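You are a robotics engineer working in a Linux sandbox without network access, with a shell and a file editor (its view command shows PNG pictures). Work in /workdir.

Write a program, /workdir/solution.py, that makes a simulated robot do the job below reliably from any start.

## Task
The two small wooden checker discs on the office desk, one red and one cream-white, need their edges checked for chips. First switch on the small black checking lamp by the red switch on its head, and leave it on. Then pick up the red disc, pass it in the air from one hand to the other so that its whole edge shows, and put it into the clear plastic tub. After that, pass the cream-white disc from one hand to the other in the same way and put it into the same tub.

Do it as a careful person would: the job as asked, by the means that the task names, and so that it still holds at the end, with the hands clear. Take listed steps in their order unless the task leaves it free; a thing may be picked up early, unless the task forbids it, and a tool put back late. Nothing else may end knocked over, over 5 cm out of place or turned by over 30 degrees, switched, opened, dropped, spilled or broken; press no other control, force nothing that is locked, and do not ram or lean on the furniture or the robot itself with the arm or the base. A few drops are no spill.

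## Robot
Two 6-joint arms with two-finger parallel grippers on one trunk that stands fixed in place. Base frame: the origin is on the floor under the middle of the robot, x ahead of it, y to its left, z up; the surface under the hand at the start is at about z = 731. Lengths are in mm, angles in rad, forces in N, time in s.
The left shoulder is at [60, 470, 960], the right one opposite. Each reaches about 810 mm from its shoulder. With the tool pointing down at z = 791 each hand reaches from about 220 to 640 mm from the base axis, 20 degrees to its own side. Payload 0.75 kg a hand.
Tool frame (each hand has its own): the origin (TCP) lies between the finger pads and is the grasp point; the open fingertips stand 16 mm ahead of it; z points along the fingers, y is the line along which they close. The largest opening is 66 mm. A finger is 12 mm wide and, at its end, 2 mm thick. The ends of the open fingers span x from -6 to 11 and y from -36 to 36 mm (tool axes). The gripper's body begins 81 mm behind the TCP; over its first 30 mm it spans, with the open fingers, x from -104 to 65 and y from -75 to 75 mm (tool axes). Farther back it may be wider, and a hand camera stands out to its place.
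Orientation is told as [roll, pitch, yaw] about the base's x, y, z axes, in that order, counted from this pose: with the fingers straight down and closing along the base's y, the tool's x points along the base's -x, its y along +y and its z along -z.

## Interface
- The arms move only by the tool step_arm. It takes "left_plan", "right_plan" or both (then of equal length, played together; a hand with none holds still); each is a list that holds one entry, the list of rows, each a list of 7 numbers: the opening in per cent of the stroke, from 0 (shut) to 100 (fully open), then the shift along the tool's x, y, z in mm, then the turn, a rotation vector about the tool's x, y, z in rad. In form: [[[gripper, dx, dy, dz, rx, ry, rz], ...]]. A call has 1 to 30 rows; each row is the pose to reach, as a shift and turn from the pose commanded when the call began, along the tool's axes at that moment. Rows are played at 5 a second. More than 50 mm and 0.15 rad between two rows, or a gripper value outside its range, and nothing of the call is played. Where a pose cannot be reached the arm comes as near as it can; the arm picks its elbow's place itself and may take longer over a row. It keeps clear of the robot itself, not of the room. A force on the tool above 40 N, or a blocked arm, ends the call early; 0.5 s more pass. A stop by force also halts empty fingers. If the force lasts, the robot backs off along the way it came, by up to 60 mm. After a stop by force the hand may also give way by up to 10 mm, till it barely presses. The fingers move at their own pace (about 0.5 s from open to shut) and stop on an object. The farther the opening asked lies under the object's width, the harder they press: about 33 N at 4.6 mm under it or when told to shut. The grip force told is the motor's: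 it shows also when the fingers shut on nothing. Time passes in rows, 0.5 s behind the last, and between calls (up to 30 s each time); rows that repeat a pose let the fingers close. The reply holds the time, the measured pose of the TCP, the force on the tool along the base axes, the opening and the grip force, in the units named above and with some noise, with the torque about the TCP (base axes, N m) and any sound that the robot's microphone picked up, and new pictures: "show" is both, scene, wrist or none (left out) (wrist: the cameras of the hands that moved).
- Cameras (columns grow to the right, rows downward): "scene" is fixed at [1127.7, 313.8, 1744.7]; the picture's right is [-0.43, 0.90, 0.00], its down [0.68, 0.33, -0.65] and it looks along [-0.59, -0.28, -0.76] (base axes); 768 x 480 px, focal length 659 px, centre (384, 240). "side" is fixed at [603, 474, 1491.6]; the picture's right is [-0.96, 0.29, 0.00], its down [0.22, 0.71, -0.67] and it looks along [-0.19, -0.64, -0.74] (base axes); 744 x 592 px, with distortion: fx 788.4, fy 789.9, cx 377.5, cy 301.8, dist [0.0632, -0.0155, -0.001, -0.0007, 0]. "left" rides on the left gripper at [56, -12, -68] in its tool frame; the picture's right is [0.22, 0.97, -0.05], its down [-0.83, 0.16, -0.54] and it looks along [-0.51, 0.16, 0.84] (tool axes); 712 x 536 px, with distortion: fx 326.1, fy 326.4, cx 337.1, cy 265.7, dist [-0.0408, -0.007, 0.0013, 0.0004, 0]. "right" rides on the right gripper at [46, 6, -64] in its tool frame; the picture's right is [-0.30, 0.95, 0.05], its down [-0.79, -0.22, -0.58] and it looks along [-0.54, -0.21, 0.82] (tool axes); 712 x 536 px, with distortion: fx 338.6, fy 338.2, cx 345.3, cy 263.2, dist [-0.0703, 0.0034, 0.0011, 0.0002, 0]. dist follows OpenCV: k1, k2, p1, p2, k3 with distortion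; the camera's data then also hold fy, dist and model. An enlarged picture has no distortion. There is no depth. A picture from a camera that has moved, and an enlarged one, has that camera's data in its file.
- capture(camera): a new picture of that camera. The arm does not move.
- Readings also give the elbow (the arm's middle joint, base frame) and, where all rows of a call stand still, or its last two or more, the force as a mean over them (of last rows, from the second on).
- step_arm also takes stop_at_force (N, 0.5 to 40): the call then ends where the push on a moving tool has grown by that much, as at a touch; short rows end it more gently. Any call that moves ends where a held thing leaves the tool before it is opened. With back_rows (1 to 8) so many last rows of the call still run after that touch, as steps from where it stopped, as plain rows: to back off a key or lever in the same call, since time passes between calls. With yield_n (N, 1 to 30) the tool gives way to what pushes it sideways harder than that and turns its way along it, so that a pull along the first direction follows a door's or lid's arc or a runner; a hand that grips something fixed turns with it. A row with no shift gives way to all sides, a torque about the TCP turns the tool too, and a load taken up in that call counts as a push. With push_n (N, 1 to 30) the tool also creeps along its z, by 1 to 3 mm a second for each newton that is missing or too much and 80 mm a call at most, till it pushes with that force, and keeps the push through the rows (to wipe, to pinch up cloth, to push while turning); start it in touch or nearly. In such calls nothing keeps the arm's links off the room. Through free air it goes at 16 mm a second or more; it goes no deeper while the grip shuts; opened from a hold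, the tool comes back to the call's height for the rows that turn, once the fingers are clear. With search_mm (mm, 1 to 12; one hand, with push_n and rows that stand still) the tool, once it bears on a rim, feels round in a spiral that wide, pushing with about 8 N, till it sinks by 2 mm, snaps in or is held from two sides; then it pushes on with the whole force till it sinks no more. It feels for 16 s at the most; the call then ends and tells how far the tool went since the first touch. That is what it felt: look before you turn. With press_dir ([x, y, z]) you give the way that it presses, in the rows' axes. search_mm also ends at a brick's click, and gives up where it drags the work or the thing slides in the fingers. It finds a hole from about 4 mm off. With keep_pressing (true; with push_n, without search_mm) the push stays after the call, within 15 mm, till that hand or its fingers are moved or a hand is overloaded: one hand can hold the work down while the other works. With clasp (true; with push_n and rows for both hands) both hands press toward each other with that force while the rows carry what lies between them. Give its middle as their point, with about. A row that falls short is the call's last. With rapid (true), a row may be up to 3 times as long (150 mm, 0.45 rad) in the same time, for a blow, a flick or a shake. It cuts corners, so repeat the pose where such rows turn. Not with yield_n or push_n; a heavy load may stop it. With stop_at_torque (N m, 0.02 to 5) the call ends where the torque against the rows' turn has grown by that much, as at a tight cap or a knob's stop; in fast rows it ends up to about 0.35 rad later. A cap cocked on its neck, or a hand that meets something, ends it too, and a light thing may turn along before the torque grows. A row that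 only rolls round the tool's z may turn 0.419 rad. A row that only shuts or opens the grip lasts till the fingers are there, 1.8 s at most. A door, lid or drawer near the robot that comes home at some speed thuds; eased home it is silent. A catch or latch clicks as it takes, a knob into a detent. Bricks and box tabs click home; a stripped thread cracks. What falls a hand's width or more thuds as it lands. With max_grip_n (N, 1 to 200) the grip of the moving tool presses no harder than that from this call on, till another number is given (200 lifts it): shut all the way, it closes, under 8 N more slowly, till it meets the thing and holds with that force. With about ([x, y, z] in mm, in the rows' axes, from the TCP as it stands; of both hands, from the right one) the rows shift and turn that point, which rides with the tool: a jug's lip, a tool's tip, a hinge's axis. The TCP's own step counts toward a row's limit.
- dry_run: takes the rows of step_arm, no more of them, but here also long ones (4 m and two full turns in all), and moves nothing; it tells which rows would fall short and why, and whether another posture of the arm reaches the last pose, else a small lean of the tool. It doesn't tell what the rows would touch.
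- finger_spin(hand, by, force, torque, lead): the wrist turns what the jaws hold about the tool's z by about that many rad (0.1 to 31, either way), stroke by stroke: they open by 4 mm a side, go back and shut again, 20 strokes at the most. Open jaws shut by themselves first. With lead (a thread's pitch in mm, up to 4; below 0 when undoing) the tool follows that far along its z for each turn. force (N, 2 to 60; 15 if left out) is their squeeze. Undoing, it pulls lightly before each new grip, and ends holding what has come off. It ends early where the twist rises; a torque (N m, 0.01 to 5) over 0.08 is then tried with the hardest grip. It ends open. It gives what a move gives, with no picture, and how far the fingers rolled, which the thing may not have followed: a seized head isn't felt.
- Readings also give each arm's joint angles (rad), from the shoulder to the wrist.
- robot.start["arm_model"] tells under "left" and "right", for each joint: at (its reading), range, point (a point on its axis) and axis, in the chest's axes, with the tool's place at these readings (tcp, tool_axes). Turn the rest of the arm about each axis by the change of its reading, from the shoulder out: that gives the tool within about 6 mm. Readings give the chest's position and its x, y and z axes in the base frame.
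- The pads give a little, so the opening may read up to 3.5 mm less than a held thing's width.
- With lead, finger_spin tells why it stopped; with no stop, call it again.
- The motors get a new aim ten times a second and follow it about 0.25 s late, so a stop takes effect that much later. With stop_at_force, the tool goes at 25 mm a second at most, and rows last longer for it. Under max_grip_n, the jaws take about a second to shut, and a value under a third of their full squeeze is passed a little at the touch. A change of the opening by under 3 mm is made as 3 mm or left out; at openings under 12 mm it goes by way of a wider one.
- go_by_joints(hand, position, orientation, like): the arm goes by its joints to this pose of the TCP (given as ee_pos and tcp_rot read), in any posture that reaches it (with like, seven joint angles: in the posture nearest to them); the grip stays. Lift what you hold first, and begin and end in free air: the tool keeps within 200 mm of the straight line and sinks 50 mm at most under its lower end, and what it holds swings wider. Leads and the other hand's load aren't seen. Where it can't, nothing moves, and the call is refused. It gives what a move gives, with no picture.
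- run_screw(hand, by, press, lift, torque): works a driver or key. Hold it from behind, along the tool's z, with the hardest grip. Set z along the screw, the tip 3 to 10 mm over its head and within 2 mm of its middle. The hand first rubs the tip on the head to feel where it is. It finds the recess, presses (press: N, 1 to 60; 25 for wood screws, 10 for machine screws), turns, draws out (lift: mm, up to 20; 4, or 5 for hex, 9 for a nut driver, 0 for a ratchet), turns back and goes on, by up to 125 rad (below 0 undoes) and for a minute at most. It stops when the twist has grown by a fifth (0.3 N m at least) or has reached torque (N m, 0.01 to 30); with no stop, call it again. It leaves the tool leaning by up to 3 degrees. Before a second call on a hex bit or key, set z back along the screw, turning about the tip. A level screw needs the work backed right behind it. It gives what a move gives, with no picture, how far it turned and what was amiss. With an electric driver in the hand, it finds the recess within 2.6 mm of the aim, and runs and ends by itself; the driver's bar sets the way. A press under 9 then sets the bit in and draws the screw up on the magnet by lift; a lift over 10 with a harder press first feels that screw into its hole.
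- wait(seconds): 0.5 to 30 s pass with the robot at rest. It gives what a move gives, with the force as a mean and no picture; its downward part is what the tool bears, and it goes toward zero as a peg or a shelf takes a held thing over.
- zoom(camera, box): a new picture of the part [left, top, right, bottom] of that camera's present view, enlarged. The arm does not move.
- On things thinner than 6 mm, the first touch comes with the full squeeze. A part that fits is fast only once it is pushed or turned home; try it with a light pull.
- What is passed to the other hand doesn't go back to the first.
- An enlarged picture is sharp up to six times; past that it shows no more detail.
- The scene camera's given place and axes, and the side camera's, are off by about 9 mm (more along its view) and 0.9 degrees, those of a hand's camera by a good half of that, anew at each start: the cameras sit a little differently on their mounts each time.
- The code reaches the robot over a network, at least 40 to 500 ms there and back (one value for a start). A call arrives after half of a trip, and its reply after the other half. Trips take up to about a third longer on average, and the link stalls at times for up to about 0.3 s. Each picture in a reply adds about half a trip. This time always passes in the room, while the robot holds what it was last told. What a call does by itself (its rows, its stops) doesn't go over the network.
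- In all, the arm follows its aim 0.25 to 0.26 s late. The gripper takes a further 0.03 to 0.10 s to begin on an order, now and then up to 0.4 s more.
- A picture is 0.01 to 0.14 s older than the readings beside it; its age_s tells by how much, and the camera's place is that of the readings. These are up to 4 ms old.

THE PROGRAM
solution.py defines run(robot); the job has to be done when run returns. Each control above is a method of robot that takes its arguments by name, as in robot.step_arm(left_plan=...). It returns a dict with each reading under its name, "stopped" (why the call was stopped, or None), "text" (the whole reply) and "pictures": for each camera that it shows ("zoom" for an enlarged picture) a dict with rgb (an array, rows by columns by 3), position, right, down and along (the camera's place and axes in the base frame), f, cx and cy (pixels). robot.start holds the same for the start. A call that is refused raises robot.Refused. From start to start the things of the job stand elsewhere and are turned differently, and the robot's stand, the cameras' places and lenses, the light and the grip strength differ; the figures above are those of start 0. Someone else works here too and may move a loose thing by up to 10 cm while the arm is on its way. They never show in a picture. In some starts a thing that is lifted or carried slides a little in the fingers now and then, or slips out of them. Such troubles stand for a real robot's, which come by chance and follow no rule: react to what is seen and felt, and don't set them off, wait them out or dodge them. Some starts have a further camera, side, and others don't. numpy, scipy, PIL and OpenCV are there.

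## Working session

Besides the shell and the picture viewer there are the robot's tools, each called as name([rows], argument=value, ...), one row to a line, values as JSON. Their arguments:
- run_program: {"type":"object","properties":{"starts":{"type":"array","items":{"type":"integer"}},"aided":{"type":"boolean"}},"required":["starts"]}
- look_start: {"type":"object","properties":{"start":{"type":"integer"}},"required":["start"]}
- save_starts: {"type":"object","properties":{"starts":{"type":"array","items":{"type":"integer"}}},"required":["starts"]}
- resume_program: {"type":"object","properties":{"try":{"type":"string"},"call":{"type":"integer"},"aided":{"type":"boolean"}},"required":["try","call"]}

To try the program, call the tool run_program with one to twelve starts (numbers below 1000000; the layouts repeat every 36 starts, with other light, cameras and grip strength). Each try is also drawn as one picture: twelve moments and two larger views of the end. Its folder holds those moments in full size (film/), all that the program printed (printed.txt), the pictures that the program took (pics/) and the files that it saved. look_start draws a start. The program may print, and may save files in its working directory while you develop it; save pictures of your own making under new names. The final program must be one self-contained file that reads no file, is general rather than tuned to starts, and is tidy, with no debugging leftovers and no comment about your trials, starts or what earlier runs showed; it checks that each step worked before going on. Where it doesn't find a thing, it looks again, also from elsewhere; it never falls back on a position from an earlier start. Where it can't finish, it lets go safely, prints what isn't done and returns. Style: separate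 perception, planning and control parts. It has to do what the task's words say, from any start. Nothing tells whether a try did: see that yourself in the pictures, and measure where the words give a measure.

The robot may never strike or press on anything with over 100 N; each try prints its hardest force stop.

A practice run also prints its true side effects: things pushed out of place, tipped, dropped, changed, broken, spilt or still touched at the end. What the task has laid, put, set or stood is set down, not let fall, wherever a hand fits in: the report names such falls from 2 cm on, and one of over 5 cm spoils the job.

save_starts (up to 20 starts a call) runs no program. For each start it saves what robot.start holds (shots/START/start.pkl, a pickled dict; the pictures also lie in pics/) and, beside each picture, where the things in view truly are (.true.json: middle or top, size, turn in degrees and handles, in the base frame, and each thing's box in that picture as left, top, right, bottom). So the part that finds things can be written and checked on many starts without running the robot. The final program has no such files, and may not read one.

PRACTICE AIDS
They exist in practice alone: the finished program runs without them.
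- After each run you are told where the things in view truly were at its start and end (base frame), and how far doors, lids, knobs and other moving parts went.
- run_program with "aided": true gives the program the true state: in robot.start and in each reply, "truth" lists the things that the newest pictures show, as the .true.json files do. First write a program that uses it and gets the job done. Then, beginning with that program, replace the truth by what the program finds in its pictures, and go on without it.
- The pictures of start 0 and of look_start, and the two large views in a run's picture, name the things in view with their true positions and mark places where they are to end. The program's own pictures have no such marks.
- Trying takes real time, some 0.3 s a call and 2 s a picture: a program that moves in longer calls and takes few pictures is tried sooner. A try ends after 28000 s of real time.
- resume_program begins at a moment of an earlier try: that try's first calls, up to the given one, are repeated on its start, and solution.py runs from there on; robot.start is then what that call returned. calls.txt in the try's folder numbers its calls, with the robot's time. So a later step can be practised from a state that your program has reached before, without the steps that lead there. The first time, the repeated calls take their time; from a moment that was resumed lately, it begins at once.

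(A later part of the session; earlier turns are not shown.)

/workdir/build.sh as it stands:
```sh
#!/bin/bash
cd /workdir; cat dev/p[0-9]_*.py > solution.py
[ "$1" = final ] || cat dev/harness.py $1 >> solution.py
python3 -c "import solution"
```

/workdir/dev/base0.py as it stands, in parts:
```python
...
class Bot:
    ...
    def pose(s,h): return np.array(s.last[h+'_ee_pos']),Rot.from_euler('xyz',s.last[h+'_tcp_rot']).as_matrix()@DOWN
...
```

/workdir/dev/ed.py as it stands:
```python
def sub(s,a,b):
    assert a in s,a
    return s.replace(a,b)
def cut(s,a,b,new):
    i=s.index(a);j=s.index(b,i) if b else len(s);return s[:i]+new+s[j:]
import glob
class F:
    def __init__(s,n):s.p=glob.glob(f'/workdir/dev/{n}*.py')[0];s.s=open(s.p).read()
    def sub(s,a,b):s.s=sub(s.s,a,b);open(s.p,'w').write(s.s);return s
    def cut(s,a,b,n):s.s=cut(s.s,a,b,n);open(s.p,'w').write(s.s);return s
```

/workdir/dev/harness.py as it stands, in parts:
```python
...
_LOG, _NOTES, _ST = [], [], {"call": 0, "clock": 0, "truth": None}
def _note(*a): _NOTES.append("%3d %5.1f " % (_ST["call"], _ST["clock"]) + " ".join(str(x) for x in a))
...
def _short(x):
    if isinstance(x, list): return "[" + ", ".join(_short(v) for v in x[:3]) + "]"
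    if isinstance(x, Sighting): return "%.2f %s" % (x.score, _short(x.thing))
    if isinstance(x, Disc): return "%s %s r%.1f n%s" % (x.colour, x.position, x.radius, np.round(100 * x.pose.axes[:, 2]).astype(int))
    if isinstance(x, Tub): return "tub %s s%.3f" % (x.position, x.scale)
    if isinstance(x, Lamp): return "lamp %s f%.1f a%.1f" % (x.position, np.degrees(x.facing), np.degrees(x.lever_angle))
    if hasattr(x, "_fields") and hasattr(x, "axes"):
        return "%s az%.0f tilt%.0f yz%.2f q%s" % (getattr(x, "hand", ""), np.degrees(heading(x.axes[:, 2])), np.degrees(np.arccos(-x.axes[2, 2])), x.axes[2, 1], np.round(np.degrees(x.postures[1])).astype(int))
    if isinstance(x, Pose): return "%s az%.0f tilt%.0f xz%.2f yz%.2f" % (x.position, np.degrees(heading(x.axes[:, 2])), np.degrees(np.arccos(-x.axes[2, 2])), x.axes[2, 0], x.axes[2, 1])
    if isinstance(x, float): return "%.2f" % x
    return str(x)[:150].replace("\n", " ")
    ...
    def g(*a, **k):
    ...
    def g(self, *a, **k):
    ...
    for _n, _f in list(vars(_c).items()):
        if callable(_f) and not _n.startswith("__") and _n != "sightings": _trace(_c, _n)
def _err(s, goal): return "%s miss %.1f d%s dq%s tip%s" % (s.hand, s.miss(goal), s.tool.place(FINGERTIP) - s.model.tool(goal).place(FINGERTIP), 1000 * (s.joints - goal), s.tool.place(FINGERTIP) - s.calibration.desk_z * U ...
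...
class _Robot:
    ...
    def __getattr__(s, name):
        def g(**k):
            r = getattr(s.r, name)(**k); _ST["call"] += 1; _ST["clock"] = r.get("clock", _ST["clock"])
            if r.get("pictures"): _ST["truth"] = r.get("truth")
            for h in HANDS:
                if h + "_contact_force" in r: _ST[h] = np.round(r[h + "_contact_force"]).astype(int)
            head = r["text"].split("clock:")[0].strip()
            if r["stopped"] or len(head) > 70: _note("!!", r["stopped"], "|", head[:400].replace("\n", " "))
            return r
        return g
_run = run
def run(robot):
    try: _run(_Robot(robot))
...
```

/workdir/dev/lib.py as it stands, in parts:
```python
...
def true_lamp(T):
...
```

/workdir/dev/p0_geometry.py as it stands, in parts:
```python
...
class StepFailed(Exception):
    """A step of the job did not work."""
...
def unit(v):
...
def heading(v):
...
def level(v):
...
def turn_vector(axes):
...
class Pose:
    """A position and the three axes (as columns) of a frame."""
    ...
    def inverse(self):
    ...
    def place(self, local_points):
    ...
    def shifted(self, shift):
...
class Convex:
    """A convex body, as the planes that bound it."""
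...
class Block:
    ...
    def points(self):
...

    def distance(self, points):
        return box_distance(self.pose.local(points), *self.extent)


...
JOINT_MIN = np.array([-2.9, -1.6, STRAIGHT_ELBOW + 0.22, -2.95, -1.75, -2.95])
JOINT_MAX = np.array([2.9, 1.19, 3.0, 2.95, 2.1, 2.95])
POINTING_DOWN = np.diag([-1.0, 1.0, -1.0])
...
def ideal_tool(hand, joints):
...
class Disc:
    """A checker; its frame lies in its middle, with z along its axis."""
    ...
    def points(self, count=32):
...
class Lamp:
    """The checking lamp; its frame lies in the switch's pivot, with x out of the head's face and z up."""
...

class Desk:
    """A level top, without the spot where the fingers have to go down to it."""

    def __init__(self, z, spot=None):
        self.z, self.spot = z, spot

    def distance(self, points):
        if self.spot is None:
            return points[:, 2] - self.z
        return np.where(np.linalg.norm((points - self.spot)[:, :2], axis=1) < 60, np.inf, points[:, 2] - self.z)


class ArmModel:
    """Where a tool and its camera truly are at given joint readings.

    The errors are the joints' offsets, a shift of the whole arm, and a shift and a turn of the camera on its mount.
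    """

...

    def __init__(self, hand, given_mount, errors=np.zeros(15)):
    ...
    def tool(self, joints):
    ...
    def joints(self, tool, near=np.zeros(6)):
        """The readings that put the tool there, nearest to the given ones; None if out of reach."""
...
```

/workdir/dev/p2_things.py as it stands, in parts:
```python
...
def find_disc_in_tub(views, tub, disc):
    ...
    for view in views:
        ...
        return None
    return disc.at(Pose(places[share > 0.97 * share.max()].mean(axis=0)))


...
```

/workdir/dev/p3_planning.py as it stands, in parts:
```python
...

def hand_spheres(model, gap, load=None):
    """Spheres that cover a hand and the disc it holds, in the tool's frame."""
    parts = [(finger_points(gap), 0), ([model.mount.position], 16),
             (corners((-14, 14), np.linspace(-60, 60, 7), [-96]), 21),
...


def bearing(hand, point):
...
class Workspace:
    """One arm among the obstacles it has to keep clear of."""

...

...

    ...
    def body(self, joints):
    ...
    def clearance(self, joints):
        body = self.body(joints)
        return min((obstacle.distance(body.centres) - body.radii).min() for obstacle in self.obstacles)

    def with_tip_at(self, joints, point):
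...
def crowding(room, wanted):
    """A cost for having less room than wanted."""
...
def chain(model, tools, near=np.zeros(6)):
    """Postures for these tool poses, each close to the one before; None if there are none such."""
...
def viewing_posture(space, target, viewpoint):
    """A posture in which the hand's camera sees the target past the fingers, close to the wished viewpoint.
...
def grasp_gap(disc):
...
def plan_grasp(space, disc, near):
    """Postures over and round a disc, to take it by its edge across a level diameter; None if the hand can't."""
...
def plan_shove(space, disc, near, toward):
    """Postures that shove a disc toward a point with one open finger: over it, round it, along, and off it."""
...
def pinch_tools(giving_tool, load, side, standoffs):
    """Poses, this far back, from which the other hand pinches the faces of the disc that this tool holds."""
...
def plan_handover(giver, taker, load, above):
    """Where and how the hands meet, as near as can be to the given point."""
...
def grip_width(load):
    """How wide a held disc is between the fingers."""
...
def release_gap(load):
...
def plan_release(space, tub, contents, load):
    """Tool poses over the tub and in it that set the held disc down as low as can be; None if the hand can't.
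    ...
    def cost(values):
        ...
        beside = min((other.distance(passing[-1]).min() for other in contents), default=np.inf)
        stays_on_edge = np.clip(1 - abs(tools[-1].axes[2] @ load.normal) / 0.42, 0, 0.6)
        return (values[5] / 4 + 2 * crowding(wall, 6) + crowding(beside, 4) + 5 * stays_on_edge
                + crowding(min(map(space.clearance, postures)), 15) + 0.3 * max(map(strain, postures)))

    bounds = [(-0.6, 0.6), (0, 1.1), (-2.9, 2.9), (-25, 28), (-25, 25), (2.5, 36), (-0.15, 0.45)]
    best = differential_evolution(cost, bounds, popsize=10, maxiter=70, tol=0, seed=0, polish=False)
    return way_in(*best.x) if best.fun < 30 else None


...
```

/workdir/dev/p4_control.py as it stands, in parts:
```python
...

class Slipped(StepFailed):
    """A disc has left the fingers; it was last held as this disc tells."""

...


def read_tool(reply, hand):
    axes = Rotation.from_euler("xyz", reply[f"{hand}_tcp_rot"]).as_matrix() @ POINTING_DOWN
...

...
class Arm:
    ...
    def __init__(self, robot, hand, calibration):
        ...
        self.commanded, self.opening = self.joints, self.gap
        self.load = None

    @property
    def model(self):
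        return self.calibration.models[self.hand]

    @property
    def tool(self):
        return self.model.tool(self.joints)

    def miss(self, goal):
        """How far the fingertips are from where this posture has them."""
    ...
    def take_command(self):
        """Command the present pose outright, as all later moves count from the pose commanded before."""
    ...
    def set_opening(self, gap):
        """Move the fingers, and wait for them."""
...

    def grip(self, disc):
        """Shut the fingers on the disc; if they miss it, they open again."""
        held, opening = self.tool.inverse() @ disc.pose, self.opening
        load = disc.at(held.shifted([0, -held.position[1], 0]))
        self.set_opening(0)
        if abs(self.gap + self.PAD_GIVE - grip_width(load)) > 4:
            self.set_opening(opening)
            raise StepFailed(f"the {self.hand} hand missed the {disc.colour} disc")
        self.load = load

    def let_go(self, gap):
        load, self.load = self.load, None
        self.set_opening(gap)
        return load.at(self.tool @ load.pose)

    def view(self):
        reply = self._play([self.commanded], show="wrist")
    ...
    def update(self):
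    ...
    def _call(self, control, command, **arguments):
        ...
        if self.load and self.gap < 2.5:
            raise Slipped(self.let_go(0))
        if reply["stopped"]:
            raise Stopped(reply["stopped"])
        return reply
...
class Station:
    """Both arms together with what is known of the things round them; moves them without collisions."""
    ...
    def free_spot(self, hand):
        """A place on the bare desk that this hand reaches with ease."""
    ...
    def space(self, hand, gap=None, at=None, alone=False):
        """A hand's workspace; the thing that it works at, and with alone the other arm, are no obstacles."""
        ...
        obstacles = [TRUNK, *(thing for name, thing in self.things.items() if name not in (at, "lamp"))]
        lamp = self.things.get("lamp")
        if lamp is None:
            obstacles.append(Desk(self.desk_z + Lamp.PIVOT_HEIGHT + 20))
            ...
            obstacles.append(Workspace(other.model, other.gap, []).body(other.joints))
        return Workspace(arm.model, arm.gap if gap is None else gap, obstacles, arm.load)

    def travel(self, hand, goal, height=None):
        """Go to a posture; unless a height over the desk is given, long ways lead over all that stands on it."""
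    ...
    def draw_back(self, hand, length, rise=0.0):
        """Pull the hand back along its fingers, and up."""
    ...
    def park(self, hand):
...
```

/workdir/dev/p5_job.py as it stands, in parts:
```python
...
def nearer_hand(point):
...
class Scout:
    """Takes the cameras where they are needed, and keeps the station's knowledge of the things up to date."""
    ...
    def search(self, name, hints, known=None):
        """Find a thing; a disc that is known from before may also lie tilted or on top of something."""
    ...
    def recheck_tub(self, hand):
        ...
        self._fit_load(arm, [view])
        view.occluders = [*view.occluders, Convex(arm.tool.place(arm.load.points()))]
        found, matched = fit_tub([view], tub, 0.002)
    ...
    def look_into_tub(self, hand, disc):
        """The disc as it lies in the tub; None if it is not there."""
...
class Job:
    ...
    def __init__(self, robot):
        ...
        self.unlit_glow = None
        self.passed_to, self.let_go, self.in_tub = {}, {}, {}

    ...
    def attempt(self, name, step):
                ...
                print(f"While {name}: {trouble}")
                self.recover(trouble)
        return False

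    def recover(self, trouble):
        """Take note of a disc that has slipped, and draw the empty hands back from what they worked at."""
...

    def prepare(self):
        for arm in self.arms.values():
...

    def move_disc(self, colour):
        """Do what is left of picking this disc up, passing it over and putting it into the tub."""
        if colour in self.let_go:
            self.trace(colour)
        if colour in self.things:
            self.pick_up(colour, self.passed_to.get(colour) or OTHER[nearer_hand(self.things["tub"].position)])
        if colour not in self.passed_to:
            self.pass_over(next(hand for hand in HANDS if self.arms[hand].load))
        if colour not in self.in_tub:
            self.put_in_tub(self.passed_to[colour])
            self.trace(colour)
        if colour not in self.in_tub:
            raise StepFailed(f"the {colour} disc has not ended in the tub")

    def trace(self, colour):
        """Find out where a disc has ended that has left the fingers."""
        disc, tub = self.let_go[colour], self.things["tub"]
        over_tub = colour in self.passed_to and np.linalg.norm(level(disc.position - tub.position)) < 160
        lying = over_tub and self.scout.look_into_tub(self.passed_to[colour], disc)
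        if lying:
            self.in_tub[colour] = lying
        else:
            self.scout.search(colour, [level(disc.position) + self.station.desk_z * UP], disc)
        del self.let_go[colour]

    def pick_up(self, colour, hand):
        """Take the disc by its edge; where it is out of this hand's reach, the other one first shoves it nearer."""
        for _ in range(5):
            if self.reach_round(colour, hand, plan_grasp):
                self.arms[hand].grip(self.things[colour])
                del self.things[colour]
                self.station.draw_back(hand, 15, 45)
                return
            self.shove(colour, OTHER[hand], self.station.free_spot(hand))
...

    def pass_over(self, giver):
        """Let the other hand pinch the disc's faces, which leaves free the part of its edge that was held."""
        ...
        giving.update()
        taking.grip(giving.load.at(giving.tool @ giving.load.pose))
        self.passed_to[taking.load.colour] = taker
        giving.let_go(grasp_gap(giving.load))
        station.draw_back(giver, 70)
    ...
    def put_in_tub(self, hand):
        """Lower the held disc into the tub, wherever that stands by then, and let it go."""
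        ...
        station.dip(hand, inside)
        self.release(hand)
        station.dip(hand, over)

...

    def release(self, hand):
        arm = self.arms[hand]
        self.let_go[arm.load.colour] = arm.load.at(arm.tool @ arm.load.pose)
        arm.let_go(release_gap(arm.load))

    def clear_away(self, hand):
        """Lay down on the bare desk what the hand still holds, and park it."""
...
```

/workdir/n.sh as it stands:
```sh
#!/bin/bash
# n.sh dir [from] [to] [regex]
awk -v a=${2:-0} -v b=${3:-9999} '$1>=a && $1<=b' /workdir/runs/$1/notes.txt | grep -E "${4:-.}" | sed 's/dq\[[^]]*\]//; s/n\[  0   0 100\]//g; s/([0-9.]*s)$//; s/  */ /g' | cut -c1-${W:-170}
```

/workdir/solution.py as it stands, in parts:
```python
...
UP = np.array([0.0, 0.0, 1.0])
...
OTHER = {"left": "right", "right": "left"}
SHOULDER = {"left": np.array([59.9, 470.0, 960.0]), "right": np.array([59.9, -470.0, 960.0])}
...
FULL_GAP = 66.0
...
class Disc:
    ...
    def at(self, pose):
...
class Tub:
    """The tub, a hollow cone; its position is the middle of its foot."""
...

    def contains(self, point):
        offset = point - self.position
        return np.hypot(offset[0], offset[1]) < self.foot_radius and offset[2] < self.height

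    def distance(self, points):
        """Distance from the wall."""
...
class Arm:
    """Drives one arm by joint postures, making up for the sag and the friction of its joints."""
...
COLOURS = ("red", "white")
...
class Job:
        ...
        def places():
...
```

```bash
cd /workdir && cat > /tmp/e.py <<'E'
exec(open('dev/ed.py').read())
F('p0').sub('''    def distance(self, points):
        """Distance from the wall."""''','''    def contains(self, point):
        return np.linalg.norm(level(point - self.position)) < self.foot_radius

    def distance(self, points):
        """Distance from the wall."""''')
f=F('p4')
f.cut('class Slipped','def read_tool','')
f.cut('    def grip(self','    def view(self','''    def grip(self, disc):
        """Shut the fingers on the disc; if they miss it, they open again."""
        held, opening = self.tool.inverse() @ disc.pose, self.opening
        load = disc.at(held.shifted([0, -held.position[1], 0]))
        with suppress(Stopped):
            self.set_opening(0)
        if abs(self.gap + self.PAD_GIVE - grip_width(load)) > 4:
            self.set_opening(opening)
            raise StepFailed(f"the {self.hand} hand missed the {disc.colour} disc")
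        self.load = load

    def let_go(self, gap):
        self.last_held, self.load = self.held, None
        self.set_opening(gap)

''')
f.sub('''        self.load = None

    @property''','''        self.load = self.last_held = None

    @property''').sub('''    def miss(self, goal):''','''    @property
    def held(self):
        """The disc in the fingers, in the base frame; load is the same in the tool's frame."""
        return self.load.at(self.tool @ self.load.pose)

    def miss(self, goal):''').sub('''            raise Slipped(self.let_go(0))
''','''            self.let_go(0)
            raise StepFailed(f"the {self.last_held.colour} disc slipped from the {self.hand} hand")
''').sub('arm.gap if gap is None else gap','max(arm.gap, arm.opening) if gap is None else gap')
f=F('p5')
f.sub('Convex(arm.tool.place(arm.load.points()))','Convex(arm.held.points())')
f.sub('self.passed_to, self.let_go, self.in_tub = {}, {}, {}','self.hand_for, self.passed, self.in_tub = {}, set(), {}').sub('self.recover(trouble)','self.recover()')
f.cut('    def recover','    def prepare','''    def recover(self):
        """Draw the hands back from what they worked at, an empty one first, and open the empty ones."""
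        for arm in sorted(self.arms.values(), key=lambda arm: arm.load is not None):
            with suppress(StepFailed):
                if self.station.space(arm.hand).clearance(arm.joints) < 20:
                    self.station.draw_back(arm.hand, 70)
                arm.set_opening(0 if arm.load else FULL_GAP)

''')
f.cut('    def move_disc','    def pick_up','''    def move_disc(self, colour):
        """Do what is left of picking this disc up, passing it over and putting it into the tub.

        Once passed, it stays with the second hand, even if that has to pick it up again.
        """
        if colour not in self.things and not self.arms[self.hand_for[colour]].load:
            self.trace(colour)
        if colour in self.things:
            if colour not in self.passed:
                self.hand_for[colour] = OTHER[nearer_hand(self.things["tub"].position)]
            self.pick_up(colour, self.hand_for[colour])
        if colour not in self.passed:
            self.pass_over(colour, self.hand_for[colour])
        if colour not in self.in_tub:
            self.put_in_tub(self.hand_for[colour])
            self.trace(colour)
        if colour not in self.in_tub:
            raise StepFailed(f"the {colour} disc has not ended in the tub")

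    def trace(self, colour):
        """Find out where a disc has ended that has left the fingers."""
        hand = self.hand_for[colour]
        disc = self.arms[hand].last_held
        near_tub = np.linalg.norm(level(disc.position - self.things["tub"].position)) < 120
        lying = near_tub and self.scout.look_into_tub(hand, disc)
        if lying:
            self.things[colour] = lying
        else:
            self.scout.search(colour, [level(disc.position) + self.station.desk_z * UP], disc)
        if colour in self.passed and self.things["tub"].contains(self.things[colour].position):
            self.in_tub[colour] = self.things.pop(colour)

''')
f.sub('def pass_over(self, giver)','def pass_over(self, colour, giver)').sub('''        taking.grip(giving.load.at(giving.tool @ giving.load.pose))
        self.passed_to[taking.load.colour] = taker
''','''        taking.grip(giving.held)
        self.hand_for[colour] = taker
        self.passed.add(colour)
''').sub('''        self.release(hand)
        station.dip''','''        arm.let_go(release_gap(arm.load))
        station.dip''').sub('self.release(hand)','arm.let_go(release_gap(arm.load))').cut('    def release(self','    def clear_away','')
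F('p2').sub('''    return disc.at(Pose(places[share > 0.97 * share.max()].mean(axis=0)))''','''    middle = places[share > 0.97 * share.max()].mean(axis=0)
    return disc.at(Pose(level(middle) + (tub.floor_z + Disc.THICKNESS / 2) * UP))''')
F('harness').sub('_n != "sightings"','_n not in ("_sightings", "_places_to_look", "_fit_load", "_recognise")').sub('''    if isinstance(x, list): return''','''    if isinstance(x, list) and x and isinstance(x[0], np.ndarray) and len(x) > 1: return "q%s" % np.round(np.degrees(x[1])).astype(int)
    if isinstance(x, list): return''').sub('''_run = run
''','''_print = print
def print(*a): _print(*a); _note("PRINT", *a)
_run = run
''').sub('''            if r.get("pictures"): _ST["truth"] = r.get("truth")
''','''            if r.get("pictures"):
                _ST["truth"] = r.get("truth")
                for o in r.get("truth") or []:
                    if o["name"] == "checker" or "tub" in o["name"]:
                        p = np.array(o["centre"]); seen = _ST.setdefault("seen", [])
                        if all(np.linalg.norm(p - q) > 2.5 for q in seen): seen.append(p); _note("TRUE", o["name"][-7:], p)
''')
E
python3 /tmp/e.py; ./build.sh; cat > dev/t9.py <<'E'
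# planning on the true layouts
exec(open('dev/lib.py').read())
class R: pass
for i in map(int,sys.argv[1:]):
    r=R();r.start=pickle.load(open(f'shots/{i}/start.pkl','rb'));T=json.load(open(f'shots/{i}/pics/000_scene.true.json'))['things']
    st=Station(r);ch=[o for o in T if o['name']=='checker'];tb=[o for o in T if 'tub' in o['name']][0]
    st.calibration.desk_z=z=ch[0]['foot_top_z'][0]
    st.things.update(lamp=true_lamp(T),tub=Tub([*tb['centre'][:2],z],tb['size'][2]/66.3),**{c:Disc(c,Pose([*o['centre'][:2],z+4.5]),o['size'][0]/2) for c,o in zip(COLOURS,ch)})
    def fol(self,path,pace): self.joints=path[-1]
    Arm.follow=fol
    def d(p,pt): return 'None' if p is None else '%d/%d'%((np.degrees(heading(p.axes[:,2])-pt)+180)%360-180,round(np.degrees(np.arccos(min(1,-p.axes[2,2])))))
    cont=[];o=f'{i}:';t=time.time();A,B=st.arms['right'],st.arms['left']
    try:
        mid=np.mean([st.things[c].position for c in COLOURS]+[[480,0,z]],0);mid[2]=z;st.calibration.bare_desk=lambda:mid-[0,40,0]
        st.park('left');st.park('right')
        for c in COLOURS:
            for k in range(6):
                D=st.things[c];g=plan_grasp(st.space('right',grasp_gap(D),c,True),D,A.joints)
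                if g:break
                s=plan_shove(st.space('left',grasp_gap(D),c,True),D,B.joints,st.free_spot('right'));st.travel('left',s[0]);B.joints=s[-1]
                mv=level(B.model.tool(s[-2]).position-B.model.tool(s[1]).position);st.things[c]=D.at(D.pose.shifted(mv-9*unit(mv)));o+=' shove '+d(B.model.tool(s[1]),bearing('left',D.position))+str(mv[:2].astype(int))
            st.park('left')
            o+=f' | {c[0]} '+d(A.model.tool(g[1]),bearing('right',D.position));st.travel('right',g[0])
            A.load=D.at(A.model.tool(g[1]).inverse()@D.pose);del st.things[c];A.gap=2*D.radius;A.opening=0
            p=plan_handover(st.space('right',alone=True),st.space('left',36,alone=True),A.load,np.r_[mid[:2],z+85]);st.travel('right',p.giving,60);B.gap=B.opening=36;st.travel('left',p.taking)
            B.joints=chain(B.model,pinch_tools(A.tool,A.load,p.side,[0]),B.joints)[0];B.load=D.at(B.tool.inverse()@A.tool@A.load.pose);A.load=None;B.gap=9;B.opening=0
            st.draw_back('right',70);st.park('right')
            tub=st.things['tub'];t1=time.time();p=plan_release(st.space('left',release_gap(B.load),'tub',True),tub,cont,B.load);t1=time.time()-t1;cont=[B.load.at(Pose(level(p[1].place(B.load.position))+(tub.floor_z+4.5)*UP))]
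            q=chain(B.model,p);sp=st.space('left',release_gap(B.load),'tub',True)
            w=min((tub.distance(b.centres)-b.radii).min() for b in map(sp.body,np.linspace(*q,25)))
            o+=' rel@%d '%np.linalg.norm(level(tub.position-SHOULDER['left']))+d(p[1],bearing('left',tub.position))+' q5=%d y%.2f drop%d w%.1f e%.2f dq%.2f'%(np.degrees(q[1][5]),p[1].axes[2,1],p[1].place(B.load.points())[:,2].min()-tub.floor_z+.5,w,q[1][2],np.abs(q[1]-q[0]).max())
            st.travel('left',q[0],tub.height+35);B.load=None;st.park('left')
        o+=' v%d'%sum(viewing_posture(st.space('left',66),tub.position,vp) is not None for vp in Scout.OVERHEAD)
    except Exception as e:
        import traceback;o+=' EXC '+traceback.format_exc()[-200:]
    print(o,'%.0fs'%t1,flush=True)
E
export OMP_NUM_THREADS=1; (python3 dev/t9.py 0 5 8 14 33 > /tmp/o1 &  python3 dev/t9.py 18 21 25 15 4 > /tmp/o2; wait); cat /tmp/o1 /tmp/o2
```

```text
0: | r 0/30 rel@679 -2/30 q5=91 y-0.50 drop14 w5.7 e0.59 dq0.32 | w 0/30 rel@679 4/30 q5=-94 y0.49 drop15 w5.7 e0.60 dq0.36 v2 4s
5: | r 0/10 rel@723 -2/36 q5=33 y-0.35 drop36 w5.9 e0.57 dq0.08 | w 0/30 rel@723 -4/38 q5=-6 y-0.02 drop28 w5.9 e0.59 dq0.08 v2 4s
8: | r 0/30 rel@323 33/26 q5=27 y0.43 drop7 w6.3 e2.41 dq1.20 EXC );st.travel('left',s[0]);B.joints=s[-1]
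                                                                                                         ~^^^
TypeError: 'NoneType' object is not subscriptable
 5s
14: EXC );st.travel('left',s[0]);B.joints=s[-1]
                                                                                                         ~^^^
TypeError: 'NoneType' object is not subscriptable
 5s
33: | r 0/30 rel@720 -3/37 q5=38 y-0.42 drop34 w5.8 e0.59 dq0.28 | w 0/30 rel@720 8/37 q5=-30 y0.42 drop34 w5.7 e0.59 dq0.32 v2 4s
18: | r 0/30 rel@364 3/25 q5=-47 y0.42 drop8 w6.0 e2.32 dq0.59 EXC );st.travel('left',s[0]);B.joints=s[-1]
                                                                                                         ~^^^
TypeError: 'NoneType' object is not subscriptable
 6s
21: | r 0/30 rel@264 7/25 q5=-112 y0.42 drop7 w6.0 e2.66 dq0.74 EXC );st.travel('left',s[0]);B.joints=s[-1]
                                                                                                         ~^^^
TypeError: 'NoneType' object is not subscriptable
 5s
25: | r 0/30 rel@384 -16/25 q5=19 y-0.42 drop7 w6.2 e2.23 dq0.76 EXC );st.travel('left',s[0]);B.joints=s[-1]
                                                                                                         ~^^^
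TypeError: 'NoneType' object is not subscriptable
 6s
15: | r 0/30 rel@702 0/35 q5=-85 y0.57 drop26 w5.8 e0.60 dq0.12 | w 0/30 rel@702 0/35 q5=-88 y0.57 drop26 w5.9 e0.60 dq0.32 v2 4s
4: | r 0/30 rel@592 2/26 q5=-90 y0.44 drop8 w6.0 e1.26 dq0.42 | w 0/30 rel@592 33/25 q5=-25 y0.41 drop11 w5.9 e1.15 dq0.12 v2 6s
```

```bash
cd /workdir && python3 -c "
import pickle
s=pickle.load(open('shots/5/start.pkl','rb'))
m=s['arm_model']['left']
print(m.keys())
print([j['range'] for j in m['joints']])
"; grep -n "1\.19\|1\.2[0-9]" dev/e*.py dev/x1.py | head; ./n.sh 011_start5 70 84 'plan_rel|follow|settle'; grep -E "^ *(7[5-9]|8[0-2]|12[3-9]) " runs/011_start5/notes.txt | grep -E 'follow|settle' | cut -c1-200
```

```text
dict_keys(['at', 'range', 'point', 'axis', 'slides', 'tcp', 'tool_axes'])
 72 152.9 follow right miss 1.4 d[-0.3 -0.5 -1.2] tip[ 239.7 -383.5 285. ] F[9 4 6]
 72 152.9 #56 plan_release [[692.4 260.1 853.9] az-22 tilt33 xz-0.54 yz-0.00, [727.8 246.1 795.5] az-22 tilt33 xz-0.54 yz-0.00] 
 74 164.1 follow left miss 0.7 d[-0.3 0. 0.5] tip[697.4 258. 105.9] F[-27 8 0]
 76 168.8 follow left miss 1.2 d[-0.6 -0.3 0.9] tip[732. 244. 47.9] F[-35 11 3]
 76 168.8 settle left miss 1.2 d[-0.6 -0.3 0.9] tip[732. 244. 47.9] F[-35 11 3]
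 80 176.6 follow left miss 11.0 d[ 1.6 -0.8 10.9] tip[698.7 257.4 116.2] F[28 -9 -3]
 81 178.6 follow left miss 9.6 d[ 1.8 -0.2 9.5] tip[626.7 331.3 201.9] F[-1 0 -9]
 83 181.4 follow left miss 11.0 d[ 1.3 -0.7 10.8] tip[601.3 264.4 206.4] F[ 27 -11 4]
 76 168.8   follow left miss 1.2 d[-0.6 -0.3  0.9] dq[ 2.1  0.1 -5.2 -7.1  9.3  6. ] tip[732.  244.   47.9] F[-35  11   3]
 76 168.8   settle left miss 1.2 d[-0.6 -0.3  0.9] dq[ 2.1  0.1 -5.2 -7.1  9.3  6. ] tip[732.  244.   47.9] F[-35  11   3]
 80 176.6   follow left miss 11.0 d[ 1.6 -0.8 10.9] dq[  0.1 -12.2 -10.7   0.6  13.6  -0.3] tip[698.7 257.4 116.2] F[28 -9 -3]
 81 178.6   follow left miss 9.6 d[ 1.8 -0.2  9.5] dq[ -1.4 -14.5  -2.3   3.6  -3.7   1.8] tip[626.7 331.3 201.9] F[-1  0 -9]
124 261.4   follow left miss 14.8 d[ 3.7 -1.3 14.1] dq[ -0.5 -17.7  -3.3   2.7  -0.8   1.1] tip[730.1 218.4  69.3] F[-21   7   4]
126 263.5   settle left miss 3.2 d[ 1.3 -0.5  2.8] dq[ 0.2 -2.6 -1.4  0.1 -3.4  4.6] tip[727.7 219.1  58. ] F[-28  11   3]
129 268.9   follow left miss 10.4 d[ 1.4 -0.1 10.2] dq[ -1.7 -13.9  -1.9   5.1   3.9  -3.1] tip[722.7 222.  119.7] F[11 -4 -7]Traceback (most recent call last):
  File "<string>", line 6, in <module>
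    print([j['range'] for j in m['joints']])
                               ~^^^^^^^^^^
KeyError: 'joints'
```

```bash
cd /workdir && python3 -c "
import pickle
s=pickle.load(open('shots/5/start.pkl','rb'))
print(s['arm_model']['left']['range'])
"
cat > dev/x2.py <<'E'
def _run(robot):
    st=Station(robot);a=st.arms['left'];a.take_command()
    q0=a.joints.copy()
    # dry runs: how far may the shoulder and the elbow go
    for q in ([1.15,.6],[1.2,.5],[1.22,.5],[1.24,.5],[1.255,.5],[1.2,.42],[1.2,.36],[1.2,.3],[1.2,.25]):
        g=np.array([0.35,*q,0,0.8,0.]);o=ideal_tool('left',a.commanded).inverse()
        rows=[np.r_[100,m.position,turn_vector(m.axes)].tolist() for m in (o@ideal_tool('left',j) for j in np.linspace(q0,g,20)[1:])]
        r=robot.r.dry_run(left_plan=[rows]);print(q,r['text'][:230])
E
./build.sh dev/x2.py
```

```text
[[-3.05433, 3.05433], [-1.81514, 1.22173], [0.0, 0.0], [0.03491, 3.10669], [-3.05433, 3.05433], [-1.8326, 2.19911], [-3.05433, 3.05433]]
```

run_program(starts=[5], aided=true)

```text
start 5: the program ran to its end; ended at 2 s after 10 calls; force stops 0; side effects: none; picture: runs/012_start5/film.png
truly, at the start (base frame, mm): bill lamp switch middle [602.0, -98.0, 878.0], turned to -25.0 degrees (shut -25.0, open 25.0); checker middle [294.0, -341.0, 737.0], turned 25.0 degrees; clear deli tub middle [744.0, 235.0, 767.0], turned -65.0 degrees; checker middle [490.0, -145.0, 737.0], turned -83.0 degrees; top office desk drawer middle [408.0, -350.0, 601.0], slid to 0.0 (shut 0.0, open 525.0)
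truly, at the end (base frame, mm): bill lamp switch middle [602.0, -98.0, 878.0], turned to -25.0 degrees (shut -25.0, open 25.0); checker middle [294.0, -341.0, 737.0], turned 25.0 degrees; clear deli tub middle [744.0, 235.0, 767.0], turned -65.0 degrees; checker middle [490.0, -145.0, 737.0], turned -83.0 degrees; top office desk drawer middle [408.0, -350.0, 601.0], slid to 0.0 (shut 0.0, open 525.0)
truly, parts that move: bill lamp switch turns from -25 (shut) to 25 (open) degrees: -25 at the start, -25 to -25 on the way, -25 at the end; top office desk drawer slides from 0 (shut) to 525 (open) mm: 0 at the start, 0 to 0 on the way, 0 at the end
[1.15, 0.6] every row is in reach
[1.2, 0.5] every row is in reach
[1.22, 0.5] every row is in reach
[1.24, 0.5] every row is in reach
[1.255, 0.5] left hand would fall short: row 19 (row 19: joint 2 at its end (1 is at the shoulder); short by 8.0 mm and 0.017 rad; no clear posture reaches the last pose from here; it does with the tool turned by [-0.087, -0.244, 0.0] rad abou
[1.2, 0.42] every row is in reach
[1.2, 0.36] every row is in reach
[1.2, 0.3] every row is in reach
[1.2, 0.25] every row is in reach
calls 1 clock 0.8
```

```bash
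cd /workdir && cat > /tmp/e.py <<'E'
exec(open('dev/ed.py').read())
F('p0').sub('2.9, 1.19,','2.9, 1.21,').cut('class Desk:','class ArmModel','''class Level:
    """All that lies below a height."""

    def __init__(self, z):
        self.z = z

    def distance(self, points):
        return points[:, 2] - self.z


''')
f=F('p3')
f.sub('''    """One arm among the obstacles it has to keep clear of."""''','''    """One arm among the obstacles it has to keep clear of; only its fingers may go down to the height support_z."""''')
f.sub('''load=None):
        self.model, self.hand, self.obstacles = model, model.hand, obstacles
''','''load=None, support_z=-np.inf):
        self.model, self.hand, self.obstacles, self.support_z = model, model.hand, obstacles, support_z
''').sub('''        return min((obstacle.distance(body.centres) - body.radii).min() for obstacle in self.obstacles)
''','''        over_support = (body.centres[:, 2] - body.radii)[body.radii > 0].min() - self.support_z
        return min(over_support, *((obstacle.distance(body.centres) - body.radii).min() for obstacle in self.obstacles))
''').sub('''        return (values[5] / 4 + 2 * crowding(wall, 6) + crowding(beside, 4) + 5 * stays_on_edge
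''','''        drop = values[5]
        return (drop / 6 + (drop / 11) ** 2 + 2 * crowding(wall, 6) + crowding(beside, 4) + 4 * stays_on_edge
''').sub('best.fun < 30','best.fun < 35').sub('''+ 0.3 * max(map(strain, postures)))
''','''+ 0.3 * max(map(strain, postures))
                + np.ptp(postures, axis=0).max())
''')
F('p4').cut('''        lamp = self.things.get("lamp")
''','    def travel','''        lamp, support_z = self.things.get("lamp"), -np.inf
        if lamp is None:
            obstacles.append(Level(self.desk_z + Lamp.PIVOT_HEIGHT + 20))
        elif at in COLOURS:
            support_z = self.things[at].points()[:, 2].min()
            obstacles += [part for part in (*lamp.parts, lamp.lever) if part.points()[:, 2].max() > support_z + 8]
        else:
            obstacles += [Level(self.desk_z), *(lamp.parts if at == "lamp" else [lamp])]
        if not alone:
            obstacles.append(Workspace(other.model, other.gap, []).body(other.joints))
        return Workspace(arm.model, max(arm.gap, arm.opening) if gap is None else gap, obstacles, arm.load, support_z)

''')
E
python3 /tmp/e.py; export OMP_NUM_THREADS=1; (python3 dev/t9.py 0 5 8 14 33 > /tmp/o1 &  python3 dev/t9.py 18 21 25 15 4 > /tmp/o2; wait); cat /tmp/o1 /tmp/o2
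```

```text
0: | r 0/30 rel@679 -3/29 q5=-102 y0.48 drop13 w5.6 e0.56 dq0.10 | w 0/30 rel@679 -1/29 q5=96 y-0.48 drop13 w5.6 e0.56 dq0.10 v2 4s
5: | r 0/10 rel@723 2/35 q5=4 y0.00 drop27 w5.5 e0.54 dq0.08 | w 0/30 rel@723 3/37 q5=3 y0.02 drop26 w5.1 e0.55 dq0.16 v2 4s
8: | r 0/30 rel@323 -34/25 q5=-17 y-0.42 drop7 w5.8 e2.41 dq0.39 shove 29/30[ 11 -99] shove 29/30[ -3 -99] shove 18/30[-29 -76] | w 0/30 rel@323 33/25 q5=20 y0.42 drop8 w6.0 e2.40 dq0.41 v2 5s
14: shove -12/15[-57 -45] | r 0/30 rel@414 -3/26 q5=68 y-0.44 drop7 w6.0 e2.13 dq0.19 shove 52/15[ 30 -95] shove 58/15[ 28 -89] | w 0/30 rel@414 -32/0 q5=66 y-0.00 drop7 w6.3 e1.82 dq0.16 v2 6s
33: | r 0/30 rel@720 -2/36 q5=-4 y-0.00 drop24 w5.6 e0.56 dq0.08 | w 0/30 rel@720 -5/36 q5=-9 y0.00 drop24 w5.7 e0.56 dq0.07 v2 4s
18: | r 0/30 rel@364 1/25 q5=98 y-0.42 drop7 w6.1 e2.32 dq0.20 shove -3/15[-63 -76] | w 0/30 rel@364 1/25 q5=105 y-0.42 drop13 w5.0 e2.34 dq0.17 v2 6s
21: | r 0/30 rel@264 0/25 q5=88 y-0.42 drop7 w5.9 e2.67 dq0.32 shove -24/0[-89 -44] shove 16/0[  4 -99] shove 42/15[  4 -92] | w 0/30 rel@264 -26/1 q5=58 y-0.01 drop7 w6.4 e2.42 dq0.27 v2 6s
25: | r 0/30 rel@384 0/25 q5=-86 y0.42 drop7 w6.1 e2.24 dq0.20 shove 42/15[ 33 -94] shove 26/15[ -9 -99] | w 0/45 rel@384 12/0 q5=-108 y0.00 drop7 w6.0 e1.96 dq0.17 v2 6s
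15: | r 0/30 rel@702 -8/32 q5=-7 y-0.06 drop18 w5.7 e0.57 dq0.09 | w 0/30 rel@702 -3/31 q5=-2 y-0.03 drop17 w5.5 e0.57 dq0.08 v2 4s
4: | r 0/30 rel@592 -31/25 q5=41 y-0.43 drop7 w6.2 e1.15 dq0.12 | w 0/30 rel@592 34/26 q5=-37 y0.43 drop7 w6.0 e1.15 dq0.12 v2 6s
```

```bash
cd /workdir && cat > /tmp/e.py <<'E'
exec(open('dev/ed.py').read())
F('p3').sub('stays_on_edge = np.clip(1 - abs(tools[-1].axes[2] @ load.normal) / 0.42, 0, 0.6)','stays_on_edge = max(0.0, 1 - abs(tools[-1].axes[2] @ load.normal) / 0.42)').sub('4 * stays_on_edge','2.6 * stays_on_edge')
E
python3 /tmp/e.py; ./build.sh
```

```text
(no output)
```

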